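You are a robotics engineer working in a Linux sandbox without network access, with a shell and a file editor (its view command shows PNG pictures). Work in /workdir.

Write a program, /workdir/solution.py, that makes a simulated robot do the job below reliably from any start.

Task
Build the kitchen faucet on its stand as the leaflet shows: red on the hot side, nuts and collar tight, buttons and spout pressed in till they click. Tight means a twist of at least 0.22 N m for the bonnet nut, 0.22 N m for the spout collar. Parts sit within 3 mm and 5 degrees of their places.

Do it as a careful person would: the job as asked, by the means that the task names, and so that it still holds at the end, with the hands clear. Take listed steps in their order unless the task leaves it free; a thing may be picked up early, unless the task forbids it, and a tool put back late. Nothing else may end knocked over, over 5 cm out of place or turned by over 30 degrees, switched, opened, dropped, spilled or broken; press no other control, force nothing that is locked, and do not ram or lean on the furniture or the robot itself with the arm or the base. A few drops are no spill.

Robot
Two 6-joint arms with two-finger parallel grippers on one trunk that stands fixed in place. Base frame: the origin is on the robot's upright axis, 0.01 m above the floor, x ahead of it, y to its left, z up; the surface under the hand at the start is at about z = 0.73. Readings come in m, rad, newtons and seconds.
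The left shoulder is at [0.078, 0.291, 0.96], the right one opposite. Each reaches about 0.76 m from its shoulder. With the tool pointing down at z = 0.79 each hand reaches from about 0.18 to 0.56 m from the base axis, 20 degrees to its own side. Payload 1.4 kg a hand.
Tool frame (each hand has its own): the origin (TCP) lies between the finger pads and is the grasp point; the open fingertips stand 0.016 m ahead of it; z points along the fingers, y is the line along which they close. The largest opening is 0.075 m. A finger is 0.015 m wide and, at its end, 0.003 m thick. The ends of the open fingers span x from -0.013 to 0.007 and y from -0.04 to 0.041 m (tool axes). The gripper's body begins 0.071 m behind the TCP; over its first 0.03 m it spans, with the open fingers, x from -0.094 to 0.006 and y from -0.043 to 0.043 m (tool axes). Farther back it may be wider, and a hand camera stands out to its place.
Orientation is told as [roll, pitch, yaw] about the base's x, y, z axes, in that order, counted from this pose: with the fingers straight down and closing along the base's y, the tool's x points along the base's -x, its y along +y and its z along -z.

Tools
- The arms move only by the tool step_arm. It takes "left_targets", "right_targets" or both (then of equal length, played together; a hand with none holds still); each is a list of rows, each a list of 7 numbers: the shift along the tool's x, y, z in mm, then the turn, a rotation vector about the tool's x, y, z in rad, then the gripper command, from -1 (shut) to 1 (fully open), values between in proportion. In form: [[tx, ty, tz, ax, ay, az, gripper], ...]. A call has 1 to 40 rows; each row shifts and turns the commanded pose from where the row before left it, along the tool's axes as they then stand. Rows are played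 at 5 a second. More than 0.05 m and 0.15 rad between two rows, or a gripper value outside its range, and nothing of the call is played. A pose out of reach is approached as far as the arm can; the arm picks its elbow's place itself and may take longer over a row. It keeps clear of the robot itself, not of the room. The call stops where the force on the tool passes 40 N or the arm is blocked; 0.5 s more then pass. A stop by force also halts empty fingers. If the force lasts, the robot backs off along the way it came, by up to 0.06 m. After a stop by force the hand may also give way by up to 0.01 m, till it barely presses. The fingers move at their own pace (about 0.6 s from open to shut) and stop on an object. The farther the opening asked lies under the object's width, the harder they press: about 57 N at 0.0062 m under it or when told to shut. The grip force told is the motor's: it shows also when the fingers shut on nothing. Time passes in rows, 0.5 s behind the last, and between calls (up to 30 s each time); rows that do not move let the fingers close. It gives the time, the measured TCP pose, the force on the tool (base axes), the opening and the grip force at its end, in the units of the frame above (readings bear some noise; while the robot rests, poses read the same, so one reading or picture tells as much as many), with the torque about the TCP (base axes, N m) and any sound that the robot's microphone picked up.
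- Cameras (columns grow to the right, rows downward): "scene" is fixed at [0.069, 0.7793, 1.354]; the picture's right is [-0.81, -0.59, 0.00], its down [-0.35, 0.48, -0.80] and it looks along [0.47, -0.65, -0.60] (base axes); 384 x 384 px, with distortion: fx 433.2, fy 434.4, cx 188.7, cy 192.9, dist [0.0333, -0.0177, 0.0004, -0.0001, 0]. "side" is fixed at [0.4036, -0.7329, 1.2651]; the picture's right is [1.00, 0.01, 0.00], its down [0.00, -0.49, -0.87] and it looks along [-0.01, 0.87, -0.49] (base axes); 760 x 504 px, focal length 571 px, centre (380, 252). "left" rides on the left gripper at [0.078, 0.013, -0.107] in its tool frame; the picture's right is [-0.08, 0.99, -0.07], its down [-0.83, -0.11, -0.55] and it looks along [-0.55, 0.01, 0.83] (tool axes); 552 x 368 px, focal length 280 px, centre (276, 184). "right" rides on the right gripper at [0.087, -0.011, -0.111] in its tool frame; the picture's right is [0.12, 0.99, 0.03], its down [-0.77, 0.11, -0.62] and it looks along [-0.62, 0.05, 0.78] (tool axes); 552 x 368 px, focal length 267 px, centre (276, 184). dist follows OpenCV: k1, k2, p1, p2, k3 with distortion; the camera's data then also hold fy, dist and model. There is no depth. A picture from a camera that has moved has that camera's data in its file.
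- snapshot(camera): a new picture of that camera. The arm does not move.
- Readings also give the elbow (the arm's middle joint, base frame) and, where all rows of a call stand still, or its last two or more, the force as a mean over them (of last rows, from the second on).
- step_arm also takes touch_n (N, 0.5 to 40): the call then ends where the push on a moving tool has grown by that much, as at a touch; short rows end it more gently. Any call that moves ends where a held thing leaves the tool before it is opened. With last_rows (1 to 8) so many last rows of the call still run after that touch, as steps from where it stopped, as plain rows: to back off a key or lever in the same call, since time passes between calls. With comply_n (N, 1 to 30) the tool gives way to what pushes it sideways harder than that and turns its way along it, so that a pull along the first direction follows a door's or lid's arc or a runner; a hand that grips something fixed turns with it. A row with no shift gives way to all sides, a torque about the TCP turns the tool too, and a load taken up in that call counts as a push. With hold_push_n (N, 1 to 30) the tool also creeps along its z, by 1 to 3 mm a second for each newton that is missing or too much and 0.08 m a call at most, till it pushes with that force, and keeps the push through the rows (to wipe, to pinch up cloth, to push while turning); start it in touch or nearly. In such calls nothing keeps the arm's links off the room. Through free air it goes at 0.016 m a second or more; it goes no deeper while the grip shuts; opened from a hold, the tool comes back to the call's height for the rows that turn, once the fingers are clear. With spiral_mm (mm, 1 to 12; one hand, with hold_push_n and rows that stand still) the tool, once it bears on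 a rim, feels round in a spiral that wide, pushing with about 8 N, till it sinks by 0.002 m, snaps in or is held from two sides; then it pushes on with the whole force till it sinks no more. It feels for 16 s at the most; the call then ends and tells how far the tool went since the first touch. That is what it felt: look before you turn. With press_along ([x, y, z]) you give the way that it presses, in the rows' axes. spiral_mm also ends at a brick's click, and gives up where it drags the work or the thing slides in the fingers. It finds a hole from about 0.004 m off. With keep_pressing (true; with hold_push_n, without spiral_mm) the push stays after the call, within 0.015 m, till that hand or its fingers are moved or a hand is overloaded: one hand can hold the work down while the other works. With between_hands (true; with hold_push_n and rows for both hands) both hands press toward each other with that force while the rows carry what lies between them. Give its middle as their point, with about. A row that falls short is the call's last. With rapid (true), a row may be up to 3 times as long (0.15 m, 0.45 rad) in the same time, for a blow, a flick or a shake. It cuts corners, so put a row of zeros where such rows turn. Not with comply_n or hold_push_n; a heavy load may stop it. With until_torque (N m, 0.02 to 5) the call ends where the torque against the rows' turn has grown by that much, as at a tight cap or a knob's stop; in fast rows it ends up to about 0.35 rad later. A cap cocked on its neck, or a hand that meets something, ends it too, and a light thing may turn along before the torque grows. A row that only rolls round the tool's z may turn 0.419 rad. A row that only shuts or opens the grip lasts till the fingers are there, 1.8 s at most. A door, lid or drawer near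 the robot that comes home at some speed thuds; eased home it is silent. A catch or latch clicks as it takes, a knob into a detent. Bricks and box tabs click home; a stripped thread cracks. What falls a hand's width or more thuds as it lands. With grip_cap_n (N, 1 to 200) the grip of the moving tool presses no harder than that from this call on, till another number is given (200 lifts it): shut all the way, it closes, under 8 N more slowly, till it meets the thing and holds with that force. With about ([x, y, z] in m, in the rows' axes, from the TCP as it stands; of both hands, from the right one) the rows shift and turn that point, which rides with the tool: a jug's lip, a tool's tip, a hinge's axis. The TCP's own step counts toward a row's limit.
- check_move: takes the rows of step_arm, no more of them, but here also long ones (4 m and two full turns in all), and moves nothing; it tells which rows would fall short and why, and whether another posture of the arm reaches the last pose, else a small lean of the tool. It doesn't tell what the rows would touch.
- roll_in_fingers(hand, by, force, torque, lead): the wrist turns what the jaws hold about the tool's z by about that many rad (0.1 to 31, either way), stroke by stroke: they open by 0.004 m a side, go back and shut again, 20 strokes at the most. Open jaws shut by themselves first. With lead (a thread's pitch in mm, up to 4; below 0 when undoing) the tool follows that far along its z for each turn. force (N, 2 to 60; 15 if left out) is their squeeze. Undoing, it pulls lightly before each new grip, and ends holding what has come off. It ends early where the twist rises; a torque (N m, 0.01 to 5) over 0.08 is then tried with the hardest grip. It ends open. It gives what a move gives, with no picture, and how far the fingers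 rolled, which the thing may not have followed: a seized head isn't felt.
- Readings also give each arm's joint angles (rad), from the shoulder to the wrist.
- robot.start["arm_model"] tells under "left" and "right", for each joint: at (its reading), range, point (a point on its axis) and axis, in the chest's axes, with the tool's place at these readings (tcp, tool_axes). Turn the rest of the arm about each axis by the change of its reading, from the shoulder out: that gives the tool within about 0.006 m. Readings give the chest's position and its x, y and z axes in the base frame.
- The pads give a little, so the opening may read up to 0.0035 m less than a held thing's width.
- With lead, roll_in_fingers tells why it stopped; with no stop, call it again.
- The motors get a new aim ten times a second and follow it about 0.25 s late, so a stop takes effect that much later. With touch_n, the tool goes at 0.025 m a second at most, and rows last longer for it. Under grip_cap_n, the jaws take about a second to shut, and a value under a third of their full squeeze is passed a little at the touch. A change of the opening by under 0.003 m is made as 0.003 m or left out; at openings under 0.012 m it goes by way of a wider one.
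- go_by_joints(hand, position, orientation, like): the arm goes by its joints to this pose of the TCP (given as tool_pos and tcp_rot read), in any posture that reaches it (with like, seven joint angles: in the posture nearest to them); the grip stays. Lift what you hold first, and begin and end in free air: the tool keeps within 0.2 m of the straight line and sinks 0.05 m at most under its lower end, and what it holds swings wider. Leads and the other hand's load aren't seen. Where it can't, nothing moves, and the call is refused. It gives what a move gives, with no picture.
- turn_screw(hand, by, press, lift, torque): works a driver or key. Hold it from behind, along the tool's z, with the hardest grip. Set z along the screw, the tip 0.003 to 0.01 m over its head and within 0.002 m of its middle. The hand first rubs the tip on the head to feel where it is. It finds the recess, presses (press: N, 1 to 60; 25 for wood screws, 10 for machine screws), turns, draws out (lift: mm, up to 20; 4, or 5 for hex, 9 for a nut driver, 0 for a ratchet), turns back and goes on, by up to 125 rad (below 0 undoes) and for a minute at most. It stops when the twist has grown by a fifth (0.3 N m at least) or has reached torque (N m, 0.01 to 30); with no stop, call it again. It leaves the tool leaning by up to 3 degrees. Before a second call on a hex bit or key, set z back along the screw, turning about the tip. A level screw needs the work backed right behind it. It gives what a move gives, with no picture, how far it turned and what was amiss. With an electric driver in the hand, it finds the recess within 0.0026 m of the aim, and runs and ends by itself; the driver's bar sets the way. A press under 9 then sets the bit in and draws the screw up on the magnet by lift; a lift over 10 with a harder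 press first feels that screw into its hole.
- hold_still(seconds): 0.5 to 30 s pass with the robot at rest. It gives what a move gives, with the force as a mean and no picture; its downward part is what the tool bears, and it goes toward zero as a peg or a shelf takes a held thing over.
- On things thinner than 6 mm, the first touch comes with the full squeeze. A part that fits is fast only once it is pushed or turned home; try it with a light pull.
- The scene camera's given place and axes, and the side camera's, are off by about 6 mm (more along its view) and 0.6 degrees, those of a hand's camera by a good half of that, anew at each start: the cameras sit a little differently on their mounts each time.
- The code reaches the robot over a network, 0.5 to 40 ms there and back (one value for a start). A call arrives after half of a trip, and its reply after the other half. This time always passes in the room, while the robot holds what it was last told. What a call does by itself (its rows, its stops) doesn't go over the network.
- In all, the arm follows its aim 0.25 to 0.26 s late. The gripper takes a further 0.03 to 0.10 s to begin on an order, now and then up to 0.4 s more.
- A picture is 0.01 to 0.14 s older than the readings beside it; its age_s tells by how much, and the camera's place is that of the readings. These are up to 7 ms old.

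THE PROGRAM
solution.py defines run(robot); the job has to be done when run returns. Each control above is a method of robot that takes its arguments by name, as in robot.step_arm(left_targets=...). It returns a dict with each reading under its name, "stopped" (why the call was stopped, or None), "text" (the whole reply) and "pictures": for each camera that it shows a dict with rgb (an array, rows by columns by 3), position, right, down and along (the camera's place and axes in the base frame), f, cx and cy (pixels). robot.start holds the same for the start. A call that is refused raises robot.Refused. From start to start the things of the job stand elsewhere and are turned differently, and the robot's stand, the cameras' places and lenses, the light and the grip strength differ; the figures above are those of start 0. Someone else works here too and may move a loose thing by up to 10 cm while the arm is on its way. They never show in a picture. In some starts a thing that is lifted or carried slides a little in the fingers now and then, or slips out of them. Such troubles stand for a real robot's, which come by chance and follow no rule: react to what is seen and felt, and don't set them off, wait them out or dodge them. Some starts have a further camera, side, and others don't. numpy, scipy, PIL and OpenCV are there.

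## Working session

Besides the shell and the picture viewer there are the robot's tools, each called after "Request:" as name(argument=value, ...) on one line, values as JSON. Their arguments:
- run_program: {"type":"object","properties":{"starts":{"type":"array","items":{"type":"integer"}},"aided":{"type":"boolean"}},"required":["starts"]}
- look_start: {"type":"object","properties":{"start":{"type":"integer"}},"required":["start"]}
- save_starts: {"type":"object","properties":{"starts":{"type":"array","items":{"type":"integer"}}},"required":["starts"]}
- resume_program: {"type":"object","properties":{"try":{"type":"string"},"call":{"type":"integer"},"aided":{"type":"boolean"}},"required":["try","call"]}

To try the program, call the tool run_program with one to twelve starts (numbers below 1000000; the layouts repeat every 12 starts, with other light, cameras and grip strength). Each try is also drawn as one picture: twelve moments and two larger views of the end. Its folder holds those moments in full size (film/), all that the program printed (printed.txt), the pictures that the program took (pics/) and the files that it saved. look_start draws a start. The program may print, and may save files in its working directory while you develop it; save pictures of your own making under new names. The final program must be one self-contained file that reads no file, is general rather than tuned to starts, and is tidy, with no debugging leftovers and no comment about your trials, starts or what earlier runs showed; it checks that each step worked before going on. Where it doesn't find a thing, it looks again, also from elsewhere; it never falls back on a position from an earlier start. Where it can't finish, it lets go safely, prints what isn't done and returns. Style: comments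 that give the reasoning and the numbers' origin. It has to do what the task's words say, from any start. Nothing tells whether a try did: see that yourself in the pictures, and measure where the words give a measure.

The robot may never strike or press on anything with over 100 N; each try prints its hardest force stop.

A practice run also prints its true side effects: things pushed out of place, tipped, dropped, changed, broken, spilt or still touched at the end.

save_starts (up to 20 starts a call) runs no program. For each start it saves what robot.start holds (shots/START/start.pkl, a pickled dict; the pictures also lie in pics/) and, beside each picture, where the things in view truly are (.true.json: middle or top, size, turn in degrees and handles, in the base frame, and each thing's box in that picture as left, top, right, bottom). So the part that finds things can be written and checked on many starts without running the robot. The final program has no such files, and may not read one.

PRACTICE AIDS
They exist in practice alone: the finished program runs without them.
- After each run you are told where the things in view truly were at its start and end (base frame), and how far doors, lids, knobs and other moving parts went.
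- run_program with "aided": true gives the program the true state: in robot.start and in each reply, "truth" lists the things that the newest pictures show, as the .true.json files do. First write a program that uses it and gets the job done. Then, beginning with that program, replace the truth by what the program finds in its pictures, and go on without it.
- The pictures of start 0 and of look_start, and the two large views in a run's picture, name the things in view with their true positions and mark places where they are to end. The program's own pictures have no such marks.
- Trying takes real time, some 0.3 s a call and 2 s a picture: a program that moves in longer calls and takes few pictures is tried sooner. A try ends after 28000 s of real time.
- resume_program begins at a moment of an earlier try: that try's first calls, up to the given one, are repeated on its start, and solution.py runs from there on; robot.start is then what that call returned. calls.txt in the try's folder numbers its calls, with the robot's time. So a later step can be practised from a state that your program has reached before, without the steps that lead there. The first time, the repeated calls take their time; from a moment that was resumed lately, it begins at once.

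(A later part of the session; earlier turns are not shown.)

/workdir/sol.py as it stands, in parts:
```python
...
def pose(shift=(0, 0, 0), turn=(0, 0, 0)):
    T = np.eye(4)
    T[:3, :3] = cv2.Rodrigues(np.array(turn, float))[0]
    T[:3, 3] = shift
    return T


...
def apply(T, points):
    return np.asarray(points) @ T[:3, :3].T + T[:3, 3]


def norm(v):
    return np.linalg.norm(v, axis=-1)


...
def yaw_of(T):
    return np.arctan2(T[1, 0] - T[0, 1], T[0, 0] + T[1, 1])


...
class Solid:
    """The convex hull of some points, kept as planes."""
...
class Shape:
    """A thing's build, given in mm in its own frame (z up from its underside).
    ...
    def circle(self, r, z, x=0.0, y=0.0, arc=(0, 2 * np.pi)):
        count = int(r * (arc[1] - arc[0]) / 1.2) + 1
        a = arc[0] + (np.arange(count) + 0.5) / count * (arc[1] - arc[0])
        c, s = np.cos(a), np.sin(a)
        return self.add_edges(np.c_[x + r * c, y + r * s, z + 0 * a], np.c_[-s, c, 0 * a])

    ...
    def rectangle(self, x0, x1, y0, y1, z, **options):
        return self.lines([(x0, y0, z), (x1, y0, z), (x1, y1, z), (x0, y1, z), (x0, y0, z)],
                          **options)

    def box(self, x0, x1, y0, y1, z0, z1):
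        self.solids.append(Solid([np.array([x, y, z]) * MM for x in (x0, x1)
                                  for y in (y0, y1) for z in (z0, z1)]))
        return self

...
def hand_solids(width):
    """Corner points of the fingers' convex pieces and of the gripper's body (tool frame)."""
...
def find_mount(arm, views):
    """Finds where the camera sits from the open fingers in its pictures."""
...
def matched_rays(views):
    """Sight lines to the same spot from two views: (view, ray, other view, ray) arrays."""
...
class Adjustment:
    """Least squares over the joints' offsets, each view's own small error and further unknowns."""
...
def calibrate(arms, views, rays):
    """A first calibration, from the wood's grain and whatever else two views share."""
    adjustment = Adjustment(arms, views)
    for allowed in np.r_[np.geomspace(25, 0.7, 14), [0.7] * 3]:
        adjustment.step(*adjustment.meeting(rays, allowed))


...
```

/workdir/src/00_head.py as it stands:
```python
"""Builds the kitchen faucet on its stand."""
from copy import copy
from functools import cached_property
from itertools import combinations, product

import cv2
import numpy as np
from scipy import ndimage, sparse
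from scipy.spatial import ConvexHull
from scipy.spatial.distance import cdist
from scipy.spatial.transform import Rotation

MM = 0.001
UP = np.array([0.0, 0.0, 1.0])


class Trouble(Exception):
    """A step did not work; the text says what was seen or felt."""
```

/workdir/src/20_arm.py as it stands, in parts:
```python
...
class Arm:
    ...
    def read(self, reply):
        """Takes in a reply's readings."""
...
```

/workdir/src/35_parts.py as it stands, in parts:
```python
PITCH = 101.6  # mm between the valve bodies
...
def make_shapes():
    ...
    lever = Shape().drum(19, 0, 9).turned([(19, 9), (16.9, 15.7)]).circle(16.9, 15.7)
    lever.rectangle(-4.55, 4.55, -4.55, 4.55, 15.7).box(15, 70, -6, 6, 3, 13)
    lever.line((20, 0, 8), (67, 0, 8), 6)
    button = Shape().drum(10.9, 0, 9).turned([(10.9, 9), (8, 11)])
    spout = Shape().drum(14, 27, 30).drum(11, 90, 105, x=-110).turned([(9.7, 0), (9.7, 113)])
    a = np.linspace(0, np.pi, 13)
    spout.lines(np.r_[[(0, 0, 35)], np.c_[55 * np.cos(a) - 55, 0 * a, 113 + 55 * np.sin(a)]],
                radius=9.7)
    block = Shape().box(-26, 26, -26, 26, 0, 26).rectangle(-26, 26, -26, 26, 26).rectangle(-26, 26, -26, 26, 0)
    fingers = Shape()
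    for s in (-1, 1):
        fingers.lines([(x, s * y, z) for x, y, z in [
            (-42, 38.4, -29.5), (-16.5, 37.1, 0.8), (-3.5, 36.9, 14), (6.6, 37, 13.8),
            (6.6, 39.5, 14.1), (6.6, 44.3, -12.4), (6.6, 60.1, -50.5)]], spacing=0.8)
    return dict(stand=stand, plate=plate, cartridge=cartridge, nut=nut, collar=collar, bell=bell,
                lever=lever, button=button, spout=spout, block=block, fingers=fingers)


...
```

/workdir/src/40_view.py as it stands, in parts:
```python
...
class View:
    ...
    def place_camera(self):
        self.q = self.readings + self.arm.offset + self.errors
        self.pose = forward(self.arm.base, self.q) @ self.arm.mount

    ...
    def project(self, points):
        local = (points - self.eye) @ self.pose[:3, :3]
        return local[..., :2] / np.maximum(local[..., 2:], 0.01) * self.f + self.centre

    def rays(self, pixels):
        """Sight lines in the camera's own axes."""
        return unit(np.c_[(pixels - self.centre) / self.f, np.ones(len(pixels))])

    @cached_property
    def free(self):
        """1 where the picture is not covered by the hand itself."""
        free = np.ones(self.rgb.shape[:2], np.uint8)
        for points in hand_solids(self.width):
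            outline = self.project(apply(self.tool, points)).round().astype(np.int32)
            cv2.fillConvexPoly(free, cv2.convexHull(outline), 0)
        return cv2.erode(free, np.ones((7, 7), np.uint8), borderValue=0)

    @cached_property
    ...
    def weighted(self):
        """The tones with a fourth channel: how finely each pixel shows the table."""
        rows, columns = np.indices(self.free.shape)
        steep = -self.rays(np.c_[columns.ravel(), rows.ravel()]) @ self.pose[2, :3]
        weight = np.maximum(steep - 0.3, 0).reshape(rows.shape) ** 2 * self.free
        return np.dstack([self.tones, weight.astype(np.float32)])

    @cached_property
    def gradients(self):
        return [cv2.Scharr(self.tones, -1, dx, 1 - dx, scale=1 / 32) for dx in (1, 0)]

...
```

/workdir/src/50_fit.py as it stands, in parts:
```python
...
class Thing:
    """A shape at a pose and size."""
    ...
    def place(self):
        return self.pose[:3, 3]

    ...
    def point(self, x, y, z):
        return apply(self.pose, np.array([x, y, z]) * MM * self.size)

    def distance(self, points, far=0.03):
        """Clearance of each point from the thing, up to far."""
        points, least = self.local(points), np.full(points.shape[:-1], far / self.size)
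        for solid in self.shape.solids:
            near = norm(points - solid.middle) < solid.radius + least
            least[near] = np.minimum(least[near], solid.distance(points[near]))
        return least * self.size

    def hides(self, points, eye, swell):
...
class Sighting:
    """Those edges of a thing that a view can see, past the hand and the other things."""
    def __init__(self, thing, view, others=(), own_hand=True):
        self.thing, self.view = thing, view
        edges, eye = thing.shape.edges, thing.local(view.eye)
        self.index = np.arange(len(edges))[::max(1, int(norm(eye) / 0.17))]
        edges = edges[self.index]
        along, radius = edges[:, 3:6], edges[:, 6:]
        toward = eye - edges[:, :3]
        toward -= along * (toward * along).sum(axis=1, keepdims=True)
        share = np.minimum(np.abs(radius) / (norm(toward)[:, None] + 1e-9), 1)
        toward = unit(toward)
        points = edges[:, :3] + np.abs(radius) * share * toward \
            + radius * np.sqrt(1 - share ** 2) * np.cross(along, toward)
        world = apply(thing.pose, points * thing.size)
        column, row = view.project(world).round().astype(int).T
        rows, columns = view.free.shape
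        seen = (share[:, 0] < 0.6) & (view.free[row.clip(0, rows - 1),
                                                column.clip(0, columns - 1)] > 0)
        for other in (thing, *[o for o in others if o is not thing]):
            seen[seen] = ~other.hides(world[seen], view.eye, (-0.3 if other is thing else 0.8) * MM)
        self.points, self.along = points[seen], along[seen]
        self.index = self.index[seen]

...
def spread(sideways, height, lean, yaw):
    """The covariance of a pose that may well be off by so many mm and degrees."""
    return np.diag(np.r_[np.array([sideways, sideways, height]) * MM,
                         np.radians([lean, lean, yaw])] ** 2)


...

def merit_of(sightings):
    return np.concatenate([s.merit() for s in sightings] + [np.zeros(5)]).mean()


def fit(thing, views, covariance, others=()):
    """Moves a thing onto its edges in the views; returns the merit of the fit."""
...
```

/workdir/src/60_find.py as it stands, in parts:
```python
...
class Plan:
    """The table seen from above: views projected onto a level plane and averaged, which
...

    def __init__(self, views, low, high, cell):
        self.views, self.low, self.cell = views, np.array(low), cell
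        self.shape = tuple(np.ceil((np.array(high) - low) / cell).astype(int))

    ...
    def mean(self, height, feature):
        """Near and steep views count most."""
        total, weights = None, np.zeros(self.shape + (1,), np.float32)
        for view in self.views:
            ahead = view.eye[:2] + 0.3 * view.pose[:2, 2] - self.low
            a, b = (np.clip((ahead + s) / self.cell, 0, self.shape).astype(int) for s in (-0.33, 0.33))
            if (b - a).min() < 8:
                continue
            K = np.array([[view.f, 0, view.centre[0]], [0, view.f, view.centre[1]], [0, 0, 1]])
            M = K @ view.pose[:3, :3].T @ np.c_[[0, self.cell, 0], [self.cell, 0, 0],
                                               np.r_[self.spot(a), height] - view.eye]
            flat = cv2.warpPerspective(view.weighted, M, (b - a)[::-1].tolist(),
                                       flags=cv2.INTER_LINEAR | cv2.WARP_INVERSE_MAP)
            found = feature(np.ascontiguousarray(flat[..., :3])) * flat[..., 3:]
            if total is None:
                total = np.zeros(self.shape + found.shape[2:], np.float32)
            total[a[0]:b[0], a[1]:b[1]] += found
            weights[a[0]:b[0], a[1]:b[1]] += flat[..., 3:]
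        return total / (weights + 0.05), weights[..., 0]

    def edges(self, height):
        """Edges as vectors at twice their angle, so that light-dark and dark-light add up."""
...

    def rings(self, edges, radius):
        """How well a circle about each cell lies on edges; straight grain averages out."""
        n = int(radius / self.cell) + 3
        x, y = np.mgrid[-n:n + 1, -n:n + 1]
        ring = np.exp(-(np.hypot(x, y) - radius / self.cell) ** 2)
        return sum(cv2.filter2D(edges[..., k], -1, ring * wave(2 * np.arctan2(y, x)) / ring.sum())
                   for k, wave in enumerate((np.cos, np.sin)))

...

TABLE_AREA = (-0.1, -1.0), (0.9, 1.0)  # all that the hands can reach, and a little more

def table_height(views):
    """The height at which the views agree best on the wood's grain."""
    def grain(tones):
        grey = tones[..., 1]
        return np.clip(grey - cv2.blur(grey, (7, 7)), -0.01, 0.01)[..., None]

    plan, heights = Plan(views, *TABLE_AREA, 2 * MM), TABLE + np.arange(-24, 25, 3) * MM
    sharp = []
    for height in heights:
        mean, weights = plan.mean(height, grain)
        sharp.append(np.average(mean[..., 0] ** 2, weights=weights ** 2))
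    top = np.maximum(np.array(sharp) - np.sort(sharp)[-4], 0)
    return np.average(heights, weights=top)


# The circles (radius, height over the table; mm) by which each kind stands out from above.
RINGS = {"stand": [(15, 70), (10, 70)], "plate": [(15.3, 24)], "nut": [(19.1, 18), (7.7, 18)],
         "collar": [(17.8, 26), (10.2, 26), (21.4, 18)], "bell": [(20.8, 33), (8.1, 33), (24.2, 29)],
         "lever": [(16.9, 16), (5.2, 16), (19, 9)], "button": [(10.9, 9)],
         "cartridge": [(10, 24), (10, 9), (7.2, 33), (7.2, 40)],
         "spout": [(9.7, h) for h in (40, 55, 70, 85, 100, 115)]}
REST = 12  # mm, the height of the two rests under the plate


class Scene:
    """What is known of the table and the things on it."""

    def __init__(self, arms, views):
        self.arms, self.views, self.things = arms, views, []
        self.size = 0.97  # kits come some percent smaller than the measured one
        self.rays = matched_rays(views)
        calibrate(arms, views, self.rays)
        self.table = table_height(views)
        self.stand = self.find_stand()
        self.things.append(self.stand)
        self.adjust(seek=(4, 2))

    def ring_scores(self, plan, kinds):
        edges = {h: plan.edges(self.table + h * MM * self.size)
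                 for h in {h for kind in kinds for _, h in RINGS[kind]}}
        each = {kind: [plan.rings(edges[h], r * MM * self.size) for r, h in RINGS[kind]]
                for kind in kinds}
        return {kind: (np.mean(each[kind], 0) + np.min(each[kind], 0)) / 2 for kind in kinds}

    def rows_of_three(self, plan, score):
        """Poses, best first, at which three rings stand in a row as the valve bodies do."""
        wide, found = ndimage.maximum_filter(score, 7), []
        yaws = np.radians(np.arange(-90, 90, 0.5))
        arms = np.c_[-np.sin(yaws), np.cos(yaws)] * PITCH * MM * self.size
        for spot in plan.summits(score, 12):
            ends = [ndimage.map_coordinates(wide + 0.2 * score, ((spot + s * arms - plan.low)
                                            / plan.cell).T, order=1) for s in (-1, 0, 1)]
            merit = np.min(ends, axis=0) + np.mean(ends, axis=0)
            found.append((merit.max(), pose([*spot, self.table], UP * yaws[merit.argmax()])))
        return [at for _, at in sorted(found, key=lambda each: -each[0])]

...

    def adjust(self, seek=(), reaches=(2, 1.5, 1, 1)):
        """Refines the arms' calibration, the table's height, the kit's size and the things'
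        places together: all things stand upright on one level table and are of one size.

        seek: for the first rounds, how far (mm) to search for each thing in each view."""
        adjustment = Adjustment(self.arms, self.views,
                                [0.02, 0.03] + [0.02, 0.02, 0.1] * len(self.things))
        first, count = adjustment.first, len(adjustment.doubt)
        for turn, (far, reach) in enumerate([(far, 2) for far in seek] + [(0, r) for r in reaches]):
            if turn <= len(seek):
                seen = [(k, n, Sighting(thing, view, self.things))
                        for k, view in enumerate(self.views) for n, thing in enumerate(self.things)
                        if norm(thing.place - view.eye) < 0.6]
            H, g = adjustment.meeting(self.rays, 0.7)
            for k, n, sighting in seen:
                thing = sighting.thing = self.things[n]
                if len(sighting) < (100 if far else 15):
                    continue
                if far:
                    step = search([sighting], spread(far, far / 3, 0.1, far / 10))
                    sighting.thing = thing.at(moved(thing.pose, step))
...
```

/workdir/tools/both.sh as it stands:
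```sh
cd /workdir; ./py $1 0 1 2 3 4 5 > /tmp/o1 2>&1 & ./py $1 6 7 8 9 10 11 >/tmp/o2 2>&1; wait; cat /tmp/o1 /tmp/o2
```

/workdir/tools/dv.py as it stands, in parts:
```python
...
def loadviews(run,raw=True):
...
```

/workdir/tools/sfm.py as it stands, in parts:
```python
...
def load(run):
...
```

View /workdir/v/a.png

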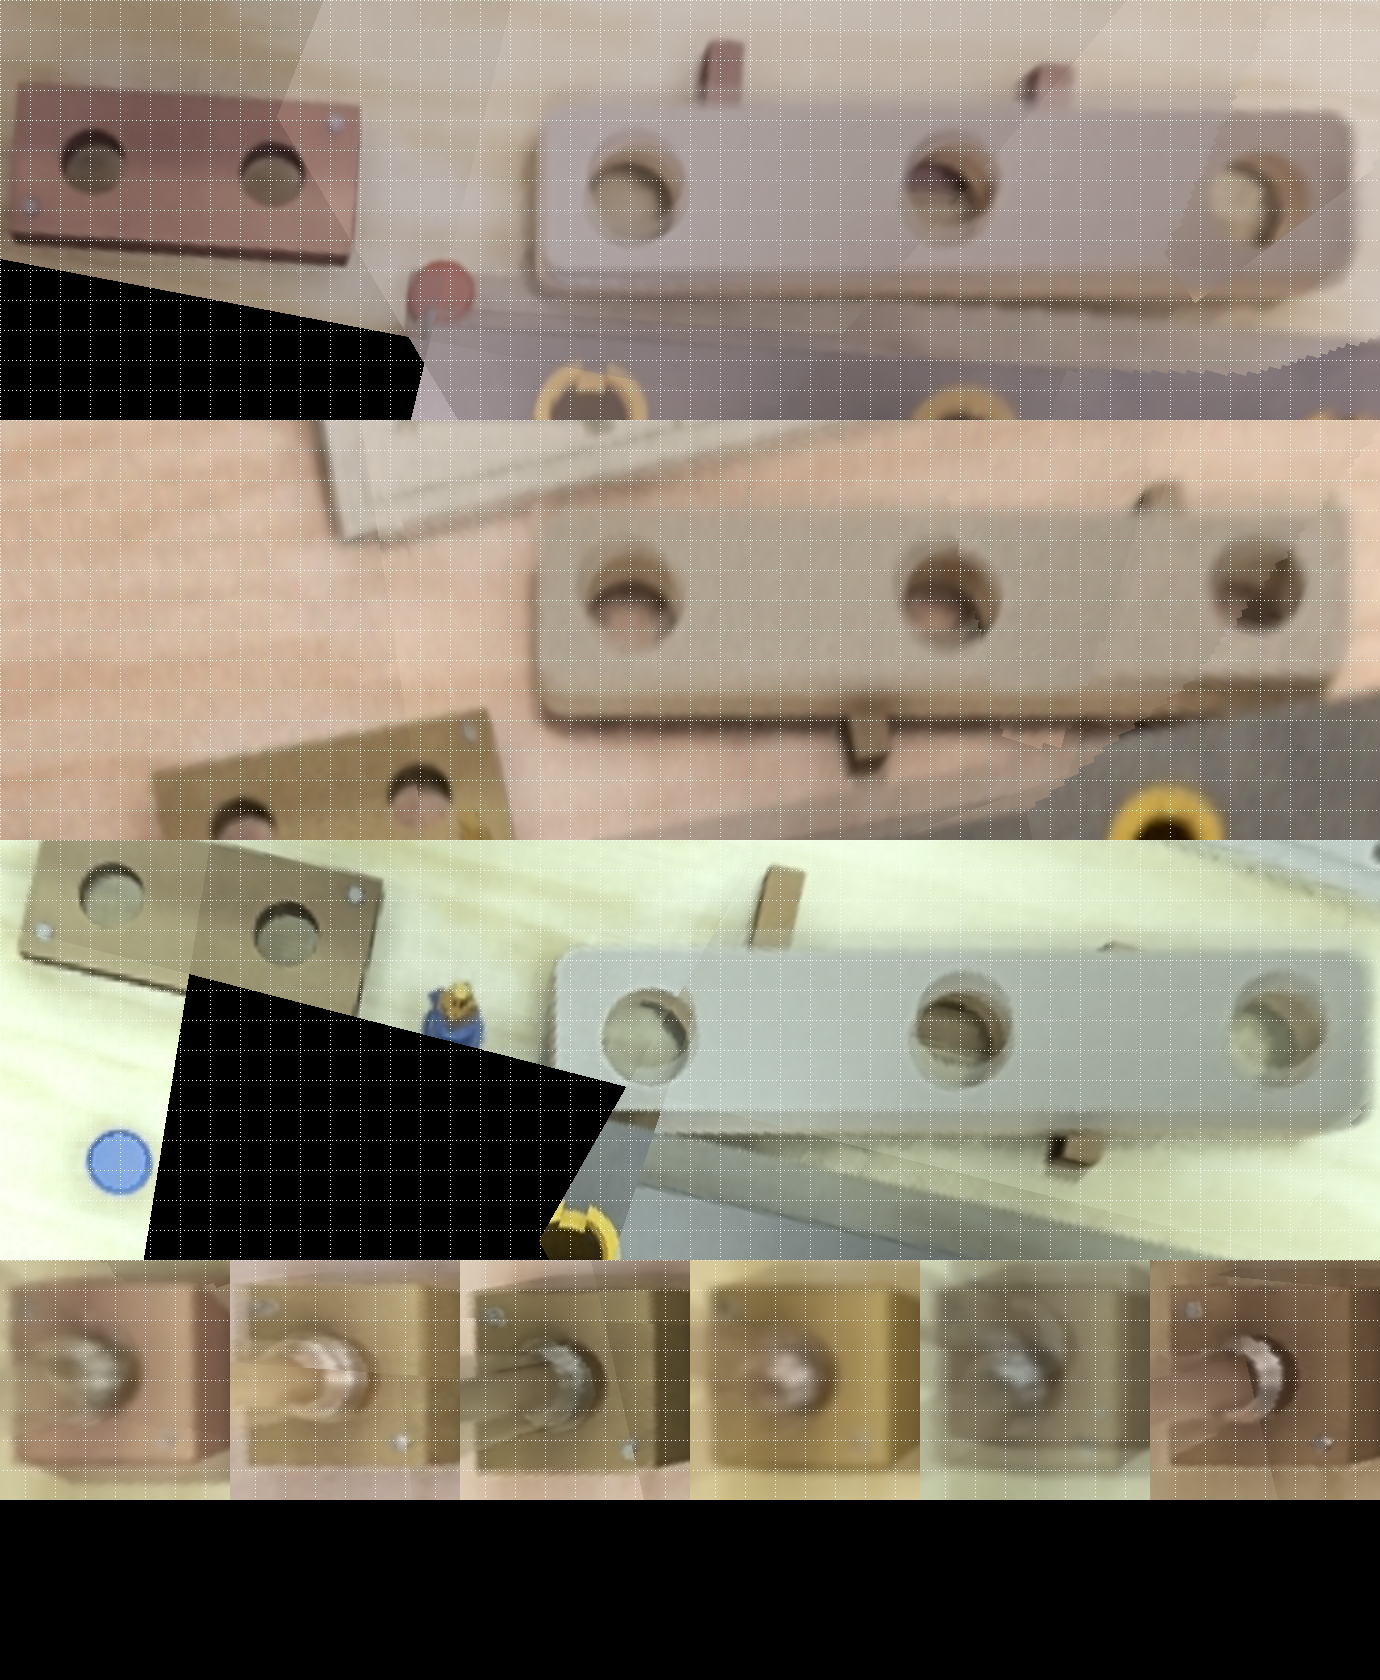

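```bash
cd /workdir && python3 - <<'E'
s=open('src/35_parts.py').read()
s=s.replace("    block = Shape().box(-26, 26, -26, 26, 0, 26).rectangle(-26, 26, -26, 26, 26).rectangle(-26, 26, -26, 26, 0)\n",
"""    ring = np.c_[np.cos(2 * a), np.sin(2 * a)] * 10
    for ends in zip(a[::2], a[2::2]):
        spout.solids.append(Solid(np.array([((55 + out) * np.cos(b) - 55, y, 113 + (55 + out)
                                             * np.sin(b)) for b in ends for out, y in ring]) * MM))
    block = Shape().box(-30, 30, -30, 30, 0, 26).rectangle(-30, 30, -30, 30, 26)
    strip = Shape().box(-25, 25, -57, 57, 0, 9).rectangle(-25, 25, -57, 57, 9, spacing=2)
    strip.circle(10.7, 9, y=-30).circle(10.7, 9, y=30)
""").replace("block=block, fingers","block=block, strip=strip, fingers")
open('src/35_parts.py','w').write(s)
s=open('src/40_view.py').read()
i=s.index('    @cached_property\n    def weighted');j=s.index('    @cached_property\n    def gradients')
s=s[:i]+'''    def weighted(self, known):
        """The tones with a fourth channel: how well each pixel shows the table. What lies on
        the outline of a known thing is most likely that thing."""
        rows, columns = np.indices(self.free.shape)
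        steep = -self.rays(np.c_[columns.ravel(), rows.ravel()]) @ self.pose[2, :3]
        bare = self.uncovered([apply(thing.pose, solid.points * thing.size)
                               for thing in known for solid in thing.shape.solids])
        weight = np.maximum(steep - 0.3, 0).reshape(rows.shape) ** 2 * self.free * (0.1 + bare)
        return np.dstack([self.tones, weight.astype(np.float32)])

'''+s[j:]
i=s.index('    @cached_property\n    def free');j=s.index('    @cached_property\n    def tones')
s=s[:i]+'''    def uncovered(self, solids):
        """1 where none of the solids, given by their corners, is in the picture."""
        bare = np.ones(self.rgb.shape[:2], np.uint8)
        for corners in solids:
            if ((corners - self.eye) @ self.pose[:3, 2]).min() > 0.01:
                outline = self.project(corners).round().astype(np.int32)
                cv2.fillConvexPoly(bare, cv2.convexHull(outline), 0)
        return bare

    @cached_property
    def free(self):
        """1 where the picture is not covered by the hand itself."""
        free = self.uncovered([apply(self.tool, corners) for corners in hand_solids(self.width)])
        return cv2.erode(free, np.ones((5, 5), np.uint8), borderValue=0)

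    def shows(self, points):
        column, row = self.project(points).round().astype(int).T
        rows, columns = self.free.shape
        return self.free[row.clip(0, rows - 1), column.clip(0, columns - 1)] > 0

'''+s[j:]
open('src/40_view.py','w').write(s)
s=open('src/50_fit.py').read()
i=s.index("        column, row = view.project(world)");j=s.index("        for other in (thing")
s=s[:i]+"        seen = (share[:, 0] < 0.6) & view.shows(world)\n"+s[j:]
s=s.replace("            seen[seen] = ~other.hides(world[seen], view.eye, (-0.3 if other is thing else 0.8) * MM)","            if seen.any():\n                swell = (-0.3 if other is thing else 0.8) * MM\n                seen[seen] = ~other.hides(world[seen], view.eye, swell)")
open('src/50_fit.py','w').write(s)

s=open('src/60_find.py').read()
s=s.replace('''    def __init__(self, views, low, high, cell):
        self.views, self.low, self.cell = views, np.array(low), cell
''','''    def __init__(self, views, low, high, known=(), cell=1.25 * MM):
        self.views, self.low, self.cell = views, np.array(low), cell
        self.pictures = [view.weighted(known) for view in views]
        self.edges = cache(self.edges)
''').replace("        for view in self.views:\n            ahead","        for view, picture in zip(self.views, self.pictures):\n            ahead").replace("warpPerspective(view.weighted,","warpPerspective(picture,").replace("*TABLE_AREA, 2 * MM)","*TABLE_AREA, cell=2 * MM)")
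i=s.index("    def rings(");j=s.index("TABLE_AREA =")
s=s[:i]+'''    def match(self, height, points, angles):
        """How well an outline (points, and the angles of their normals) about each cell lies
        on edges. Straight grain averages out."""
        n = int(norm(points).max() / self.cell) + 3
        cells = np.stack(np.mgrid[-n:n + 1, -n:n + 1], axis=-1)
        near = np.exp(-norm(cells[:, :, None] - points / self.cell) ** 2)
        return sum(cv2.filter2D(self.edges(height)[..., k], -1, near @ wave(2 * angles) / near.sum())
                   for k, wave in enumerate((np.cos, np.sin)))

    def rings(self, height, radius):
        a = np.arange(90) * np.pi / 45
        return self.match(height, radius * np.c_[np.cos(a), np.sin(a)], a)

    def squares(self, height, half):
        along, sides = (v.ravel() for v in np.meshgrid(np.linspace(-1, 1, 30), np.arange(4) * np.pi / 2))
        return np.max([self.match(height, half * np.c_[np.cos(a) - along * np.sin(a),
                                                       np.sin(a) + along * np.cos(a)], a)
                       for a in sides + np.radians(np.arange(0, 90, 7.5))[:, None]], axis=0)

    def spots(self, height, hue):
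        """By how much a spot of a button's size has more of a hue than what is round it."""
        mean, weights = self.mean(height, lambda tones: (tones @ np.float32(hue))[..., None])
        spot, around = (cv2.GaussianBlur(mean[..., 0] * (weights + 0.05), (0, 0), r / self.cell)
                        / (cv2.GaussianBlur(weights, (0, 0), r / self.cell) + 1e-3)
                        for r in (4 * MM, 14 * MM))
        return (spot - around) * weights / (weights + 0.05)

    def summits(self, score, count):
        index = np.argwhere((score == ndimage.maximum_filter(score, 15)) & (score > 0.02))
        return self.spot(index[np.argsort(-score[tuple(index.T)])[:count]])

    def rows_of_three(self, score, pitch):
        """The middles and yaws, best first, of three summits in a row."""
        score, found = ndimage.maximum_filter(score, 7) + 0.2 * score, []
        yaws = np.radians(np.arange(-90, 90, 0.5))
        ways = np.c_[-np.sin(yaws), np.cos(yaws)] * pitch
        for spot in self.summits(score, 12):
            three = [ndimage.map_coordinates(score, (spot + s * ways - self.low).T / self.cell,
                                             order=1) for s in (-1, 0, 1)]
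            merit = np.min(three, axis=0) + np.mean(three, axis=0)
            found.append((merit.max(), spot, [yaws[merit.argmax()]]))
        return [each[1:] for each in sorted(found, key=lambda each: -each[0])]


'''+s[j:]
i=s.index("# The circles");j=s.index("    def adjust(")
s=s[:i]+'''# The circles (radius, height over the table; mm) by which each kind stands out from above.
RINGS = {"stand": [(15, 70), (10, 70)], "plate": [(15.3, 24)], "nut": [(19.1, 18), (7.7, 18)],
         "collar": [(17.8, 26), (10.2, 26), (21.4, 18)], "lever": [(16.9, 16), (5.2, 16), (19, 9)],
         "bell": [(20.8, 33), (8.1, 33), (24.2, 29)], "strip": [(10.7, 9)]}
HUES = {"red": (1, -0.8, -0.2), "blue": (-0.8, -0.2, 1)}
PERIODS = {"cartridge": np.pi, "lever": 2 * np.pi, "spout": 2 * np.pi, "block": np.pi / 2,
           "plate": np.pi}  # the turn after which a thing looks the same; the others are round
REST = 12  # mm, the height of the two rests under the plate
LEAST_MERIT = 0.3


class Scene:
    """What is known of the table and the things on it."""

    def __init__(self, arms, views):
        self.arms, self.views, self.things = arms, views, []
        self.size = 0.97  # kits come some percent smaller than the measured one
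        self.rays = matched_rays(views)
        calibrate(arms, views, self.rays)
        self.table = table_height(views)

    def guesses(self, plan, kind, colour):
        """Spots that look like the thing from above, each with the yaws worth trying."""
        mm = MM * self.size
        yaws = np.arange(0, PERIODS.get(kind, 0.01), 0.2 if kind == "cartridge" else 0.1)
        if colour:
            score = plan.spots(self.table + (9 if kind == "button" else 20) * mm, HUES[colour])
        elif kind in ("spout", "block"):
            score = plan.squares(self.table + 26 * mm, 30 * mm)
        else:
            each = [plan.rings(self.table + h * mm, r * mm) for r, h in RINGS[kind]]
            score = (np.mean(each, axis=0) + np.min(each, axis=0)) / 2
        if kind in ("stand", "plate"):
            return plan.rows_of_three(score, PITCH * mm)[:2]
        if kind == "strip":
            return [((a + b) / 2, [-np.arctan2(*(a - b))])
                    for a, b in combinations(plan.summits(score, 8), 2)
                    if abs(norm(a - b) - 60 * mm) < 5 * mm]
        return [(spot, yaws) for spot in plan.summits(score, 7 if kind in RINGS else 3)]

    def best_views(self, thing, views, count):
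        """The nearest views that show most of a thing."""
        near = sorted(views, key=lambda view: norm(view.eye - thing.place))[:3 * count]
        worth = [len(seen) / seen.most / norm(view.eye - thing.place) ** 2
                 for view in near for seen in [Sighting(thing, view, self.things)]]
        return [near[k] for k in np.argsort(worth)[::-1][:count] if worth[k] > 0.3 * max(worth)]

    def find(self, wanted, views, area=TABLE_AREA):
        """Adds those of the wanted (kind, colour) pairs that the views show; returns them."""
        plan, tried, found = Plan(views, *area, self.things), [], []
        for kind, colour in dict.fromkeys(wanted):
            height = self.table + (kind == "plate") * REST * MM * self.size
            for spot, yaws in self.guesses(plan, kind, colour):
                turned = [Thing(kind, pose([*spot, height], UP * yaw), self.size, colour)
                          for yaw in yaws]
                best = self.best_views(turned[0], views, 5)
                thing = max(turned, key=lambda t: merit_of([Sighting(t, v) for v in best[:3]], 2))
                doubt = spread(3 if kind == "cartridge" else 1.5, 0.8, 0.05, 4)
                tried.append((fit(thing, best, doubt, self.things), thing))
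        self.tried = tried
        for merit, thing in sorted(tried, key=lambda each: -each[0]):
            name = thing.kind, thing.colour
            if merit > LEAST_MERIT and self.has_room(thing) and \\
                    [(t.kind, t.colour) for t in found].count(name) < wanted.count(name):
                found.append(thing)
                self.things.append(thing)
        return found

    def has_room(self, thing):
        core = thing.point(0, 0, 60 if thing.kind == "spout" else 5)[None]
        return all(other.distance(core)[0] > 4 * MM for other in self.things
                   if (thing.kind, other.kind) != ("block", "spout"))

'''+s[j:]
s=s.replace('''        adjustment = Adjustment(self.arms, self.views,
''','''        for thing in self.things:
            height = self.table + (thing.kind == "plate") * REST * MM * self.size
            thing.pose = pose([*thing.place[:2], height], UP * yaw_of(thing.pose))
        adjustment = Adjustment(self.arms, self.views,
''').replace("if norm(thing.place - view.eye) < 0.6]",'if norm(thing.place - view.eye) < 0.6 and thing.kind not in ("spout", "strip", "block")]')
open('src/60_find.py','w').write(s)
s=open('src/50_fit.py').read()
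s=s.replace("def merit_of(sightings):\n    return np.concatenate([s.merit() for","def merit_of(sightings, reach=1.0):\n    return np.concatenate([s.merit(reach) for").replace("        self.points, self.along = points[seen], along[seen]","        self.points, self.along, self.most = points[seen], along[seen], len(seen)")
open('src/50_fit.py','w').write(s)
s=open('src/00_head.py').read().replace("import cached_property","import cache, cached_property");open('src/00_head.py','w').write(s)
E
tools/build.sh; cat > /tmp/b.py <<'E'
from dv import *
import time
def report(S,TT):
    o={}
    for m,t in S.tried:
        near=[u for u in TT if norm((u.place-t.place)[:2])<.022]
        ok=any((u.kind,u.colour)==(t.kind,t.colour) for u in near) or (t.kind in('stand','block','strip') and t in S.things)
        if ok or m>.3: o.setdefault(str(t)[:7],[]).append(f"{m*100:.0f}"+('' if ok else '!'+(near[0].kind[:2] if near else ''))+('' if ok==(t in S.things) else '###'))
    return ' | '.join(k+' '+','.join(v) for k,v in o.items())
for s in map(int,sys.argv[1:]):
    L,arms,V=loadviews(f'008_start{s}');t0=time.time();TT=pickle.load(open(f'/tmp/t{s}.pkl','rb'))[1]
    for a in arms: find_mount(a,[v for v in V if v.arm is a][:3])
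    for v in V:v.place_camera()
    S=Scene(arms,V);r=[]
    S.find([('stand',None)],V);r.append(report(S,TT));S.adjust(seek=(4,2))
    S.find([(k,None) for k in('plate','strip','block')],V);r.append(report(S,TT));S.adjust()
    S.find([(k,None) for k in('nut','nut','bell','bell','lever','lever','collar','spout')]+[(k,c) for k in('cartridge','button') for c in HUES],V);r.append(report(S,TT));S.adjust()
    print(s,len(S.things),f'size {S.size:.3f} {TT[0].size:.3f} {time.time()-t0:.0f}s',' | '.join(r))
    for v in V:
        for k in('tones','gradients','weighted'): v.__dict__.pop(k,None)
    pickle.dump((S,TT),open(f'/tmp/s{s}.pkl','wb'))
E
tools/both.sh /tmp/b.py
```

```text
0 16 size 0.994 1.004 18s stand 41,35! | plate 71,57! | strip 74 | block 68,46!,46! | nut 69,72,40!co,38!le,37!le | bell 62,56 | lever 59,58,39!nu,32!nu,30!co | collar 60,35!nu,30!be,32!pl | spout 58 | red car 46 | blue ca 44 | red but 37!ca,73 | blue bu 73,35!ca
1 16 size 1.001 1.006 19s stand 48,40! | plate 73,50! | strip 79 | block 66,45!,42!sp | nut 79,79,38!co,38!le,35!le | bell 51,59 | lever 43!nu,51,47,50!nu,32!co | collar 52,33!nu,32!nu,37! | spout 48,27### | red car 51 | blue ca 42 | red but 81,42!ca | blue bu 81,37!ca
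2 15 size 0.940 0.947 20s stand 42,35! | plate 72,57! | strip 74,39! | block 68,43!,41! | nut 72,36!co,37!le | bell 61,56 | lever 64,35!nu,30!co,41!pl### | collar 51,31!nu,31!be,30!pl | spout 53 | red car 46 | blue ca 43 | red but 32!ca,74 | blue bu 34!ca,63
3 16 size 1.001 1.007 19s stand 49,34! | plate 71,48! | strip 80 | block 44!,46,38! | nut 76,71,42!le,39!co,38!le | bell 50,54,30!co | lever 50,36!nu,33!nu,56,34!co,31! | collar 63,32!nu,30!nu,32!pl | spout 48 | red car 51 | blue ca 50 | red but 81,38!ca | blue bu 37!ca,71
4 16 size 0.979 0.985 19s stand 58,47! | plate 70,53! | strip 70 | block 72,45!,42!pl | nut 76,74,39!co,44!le,40!le | bell 68,63 | lever 40!nu,58,44!nu,58,32!co | collar 61,30!be,34! | spout 64,38### | red car 46 | blue ca 44 | red but 77,31!ca | blue bu 71,33!ca
5 15 size 0.974 0.980 19s stand 69,46! | plate 74,59! | strip 74 | block 70,51!,47! | nut 81,75,43!co,42!le,43!le | bell 73,20### | lever 55,45!nu,59,43!nu,37!co | collar 64,32!nu,33!be,33!pl | spout 61,35### | red car 48 | blue ca 51 | red but 42!ca,75 | blue bu 80,38!ca
6 16 size 0.936 0.940 19s stand 39,35! | plate 66,55! | strip 71 | block 61,37!,30! | nut 66,64,33!le,35!co,34!le,47!pl | bell 56,53 | lever 36!nu,49,34!nu,40 | collar 34!nu,55 | spout 45 | red car 41 | blue ca 38 | red but 33!ca,69 | blue bu 74,33!ca
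7 16 size 0.996 1.000 21s stand 50,44! | plate 74,49! | strip 75 | block 73,49!sp,45! | nut 78,79,42!co,42!le,40!le | bell 59,60,31!sp | lever 37!nu,64,41!nu,61,32!co | collar 62,32!nu,30!be,30!le,35!pl | spout 54,34### | red car 49 | blue ca 41 | red but 82,44!ca | blue bu 38!ca,68
8 14 size 0.959 0.968 19s stand 61,49! | plate 72,54! | strip 73 | block 46!,47,44! | nut 80,43!le,35!co,44!le | bell 59,40 | lever 59,62,45!nu | collar 55,31!le,30!le,34!pl | red car 56 | blue ca 51 | red but 36!ca,52,34! | blue bu 37!ca,77
9 16 size 0.942 0.947 21s stand 46,37! | plate 77,49! | strip 76,31! | block 69,49!,45! | nut 73,81,46!co,32!le,39!le | bell 67,31!,56,30!co | lever 55,57,39!nu,35!nu,33!co | collar 35!nu,63,36!nu,36! | spout 60,36! | red car 55 | blue ca 46 | red but 43!ca,81 | blue bu 83,40!ca
10 16 size 0.951 0.957 19s stand 55,44! | plate 75,52! | strip 75 | block 70,48!,35! | nut 78,77,36!co,36!le,38!le | bell 62,56 | lever 58,63,40!nu,50!nu,30!co | collar 57,33! | spout 56 | red car 51 | blue ca 37 | red but 36!ca,68 | blue bu 35!ca,79
11 14 size 0.967 0.969 19s stand 67,49! | plate 75,54! | strip 77 | block 72,46!,45!pl | nut 81,80,38!co,42!le,41!le | bell 60,56 | lever 43!nu,42!nu,61,62 | collar 57,31! | spout 59,36### | red car 21### | red but 79 | blue bu 76
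```

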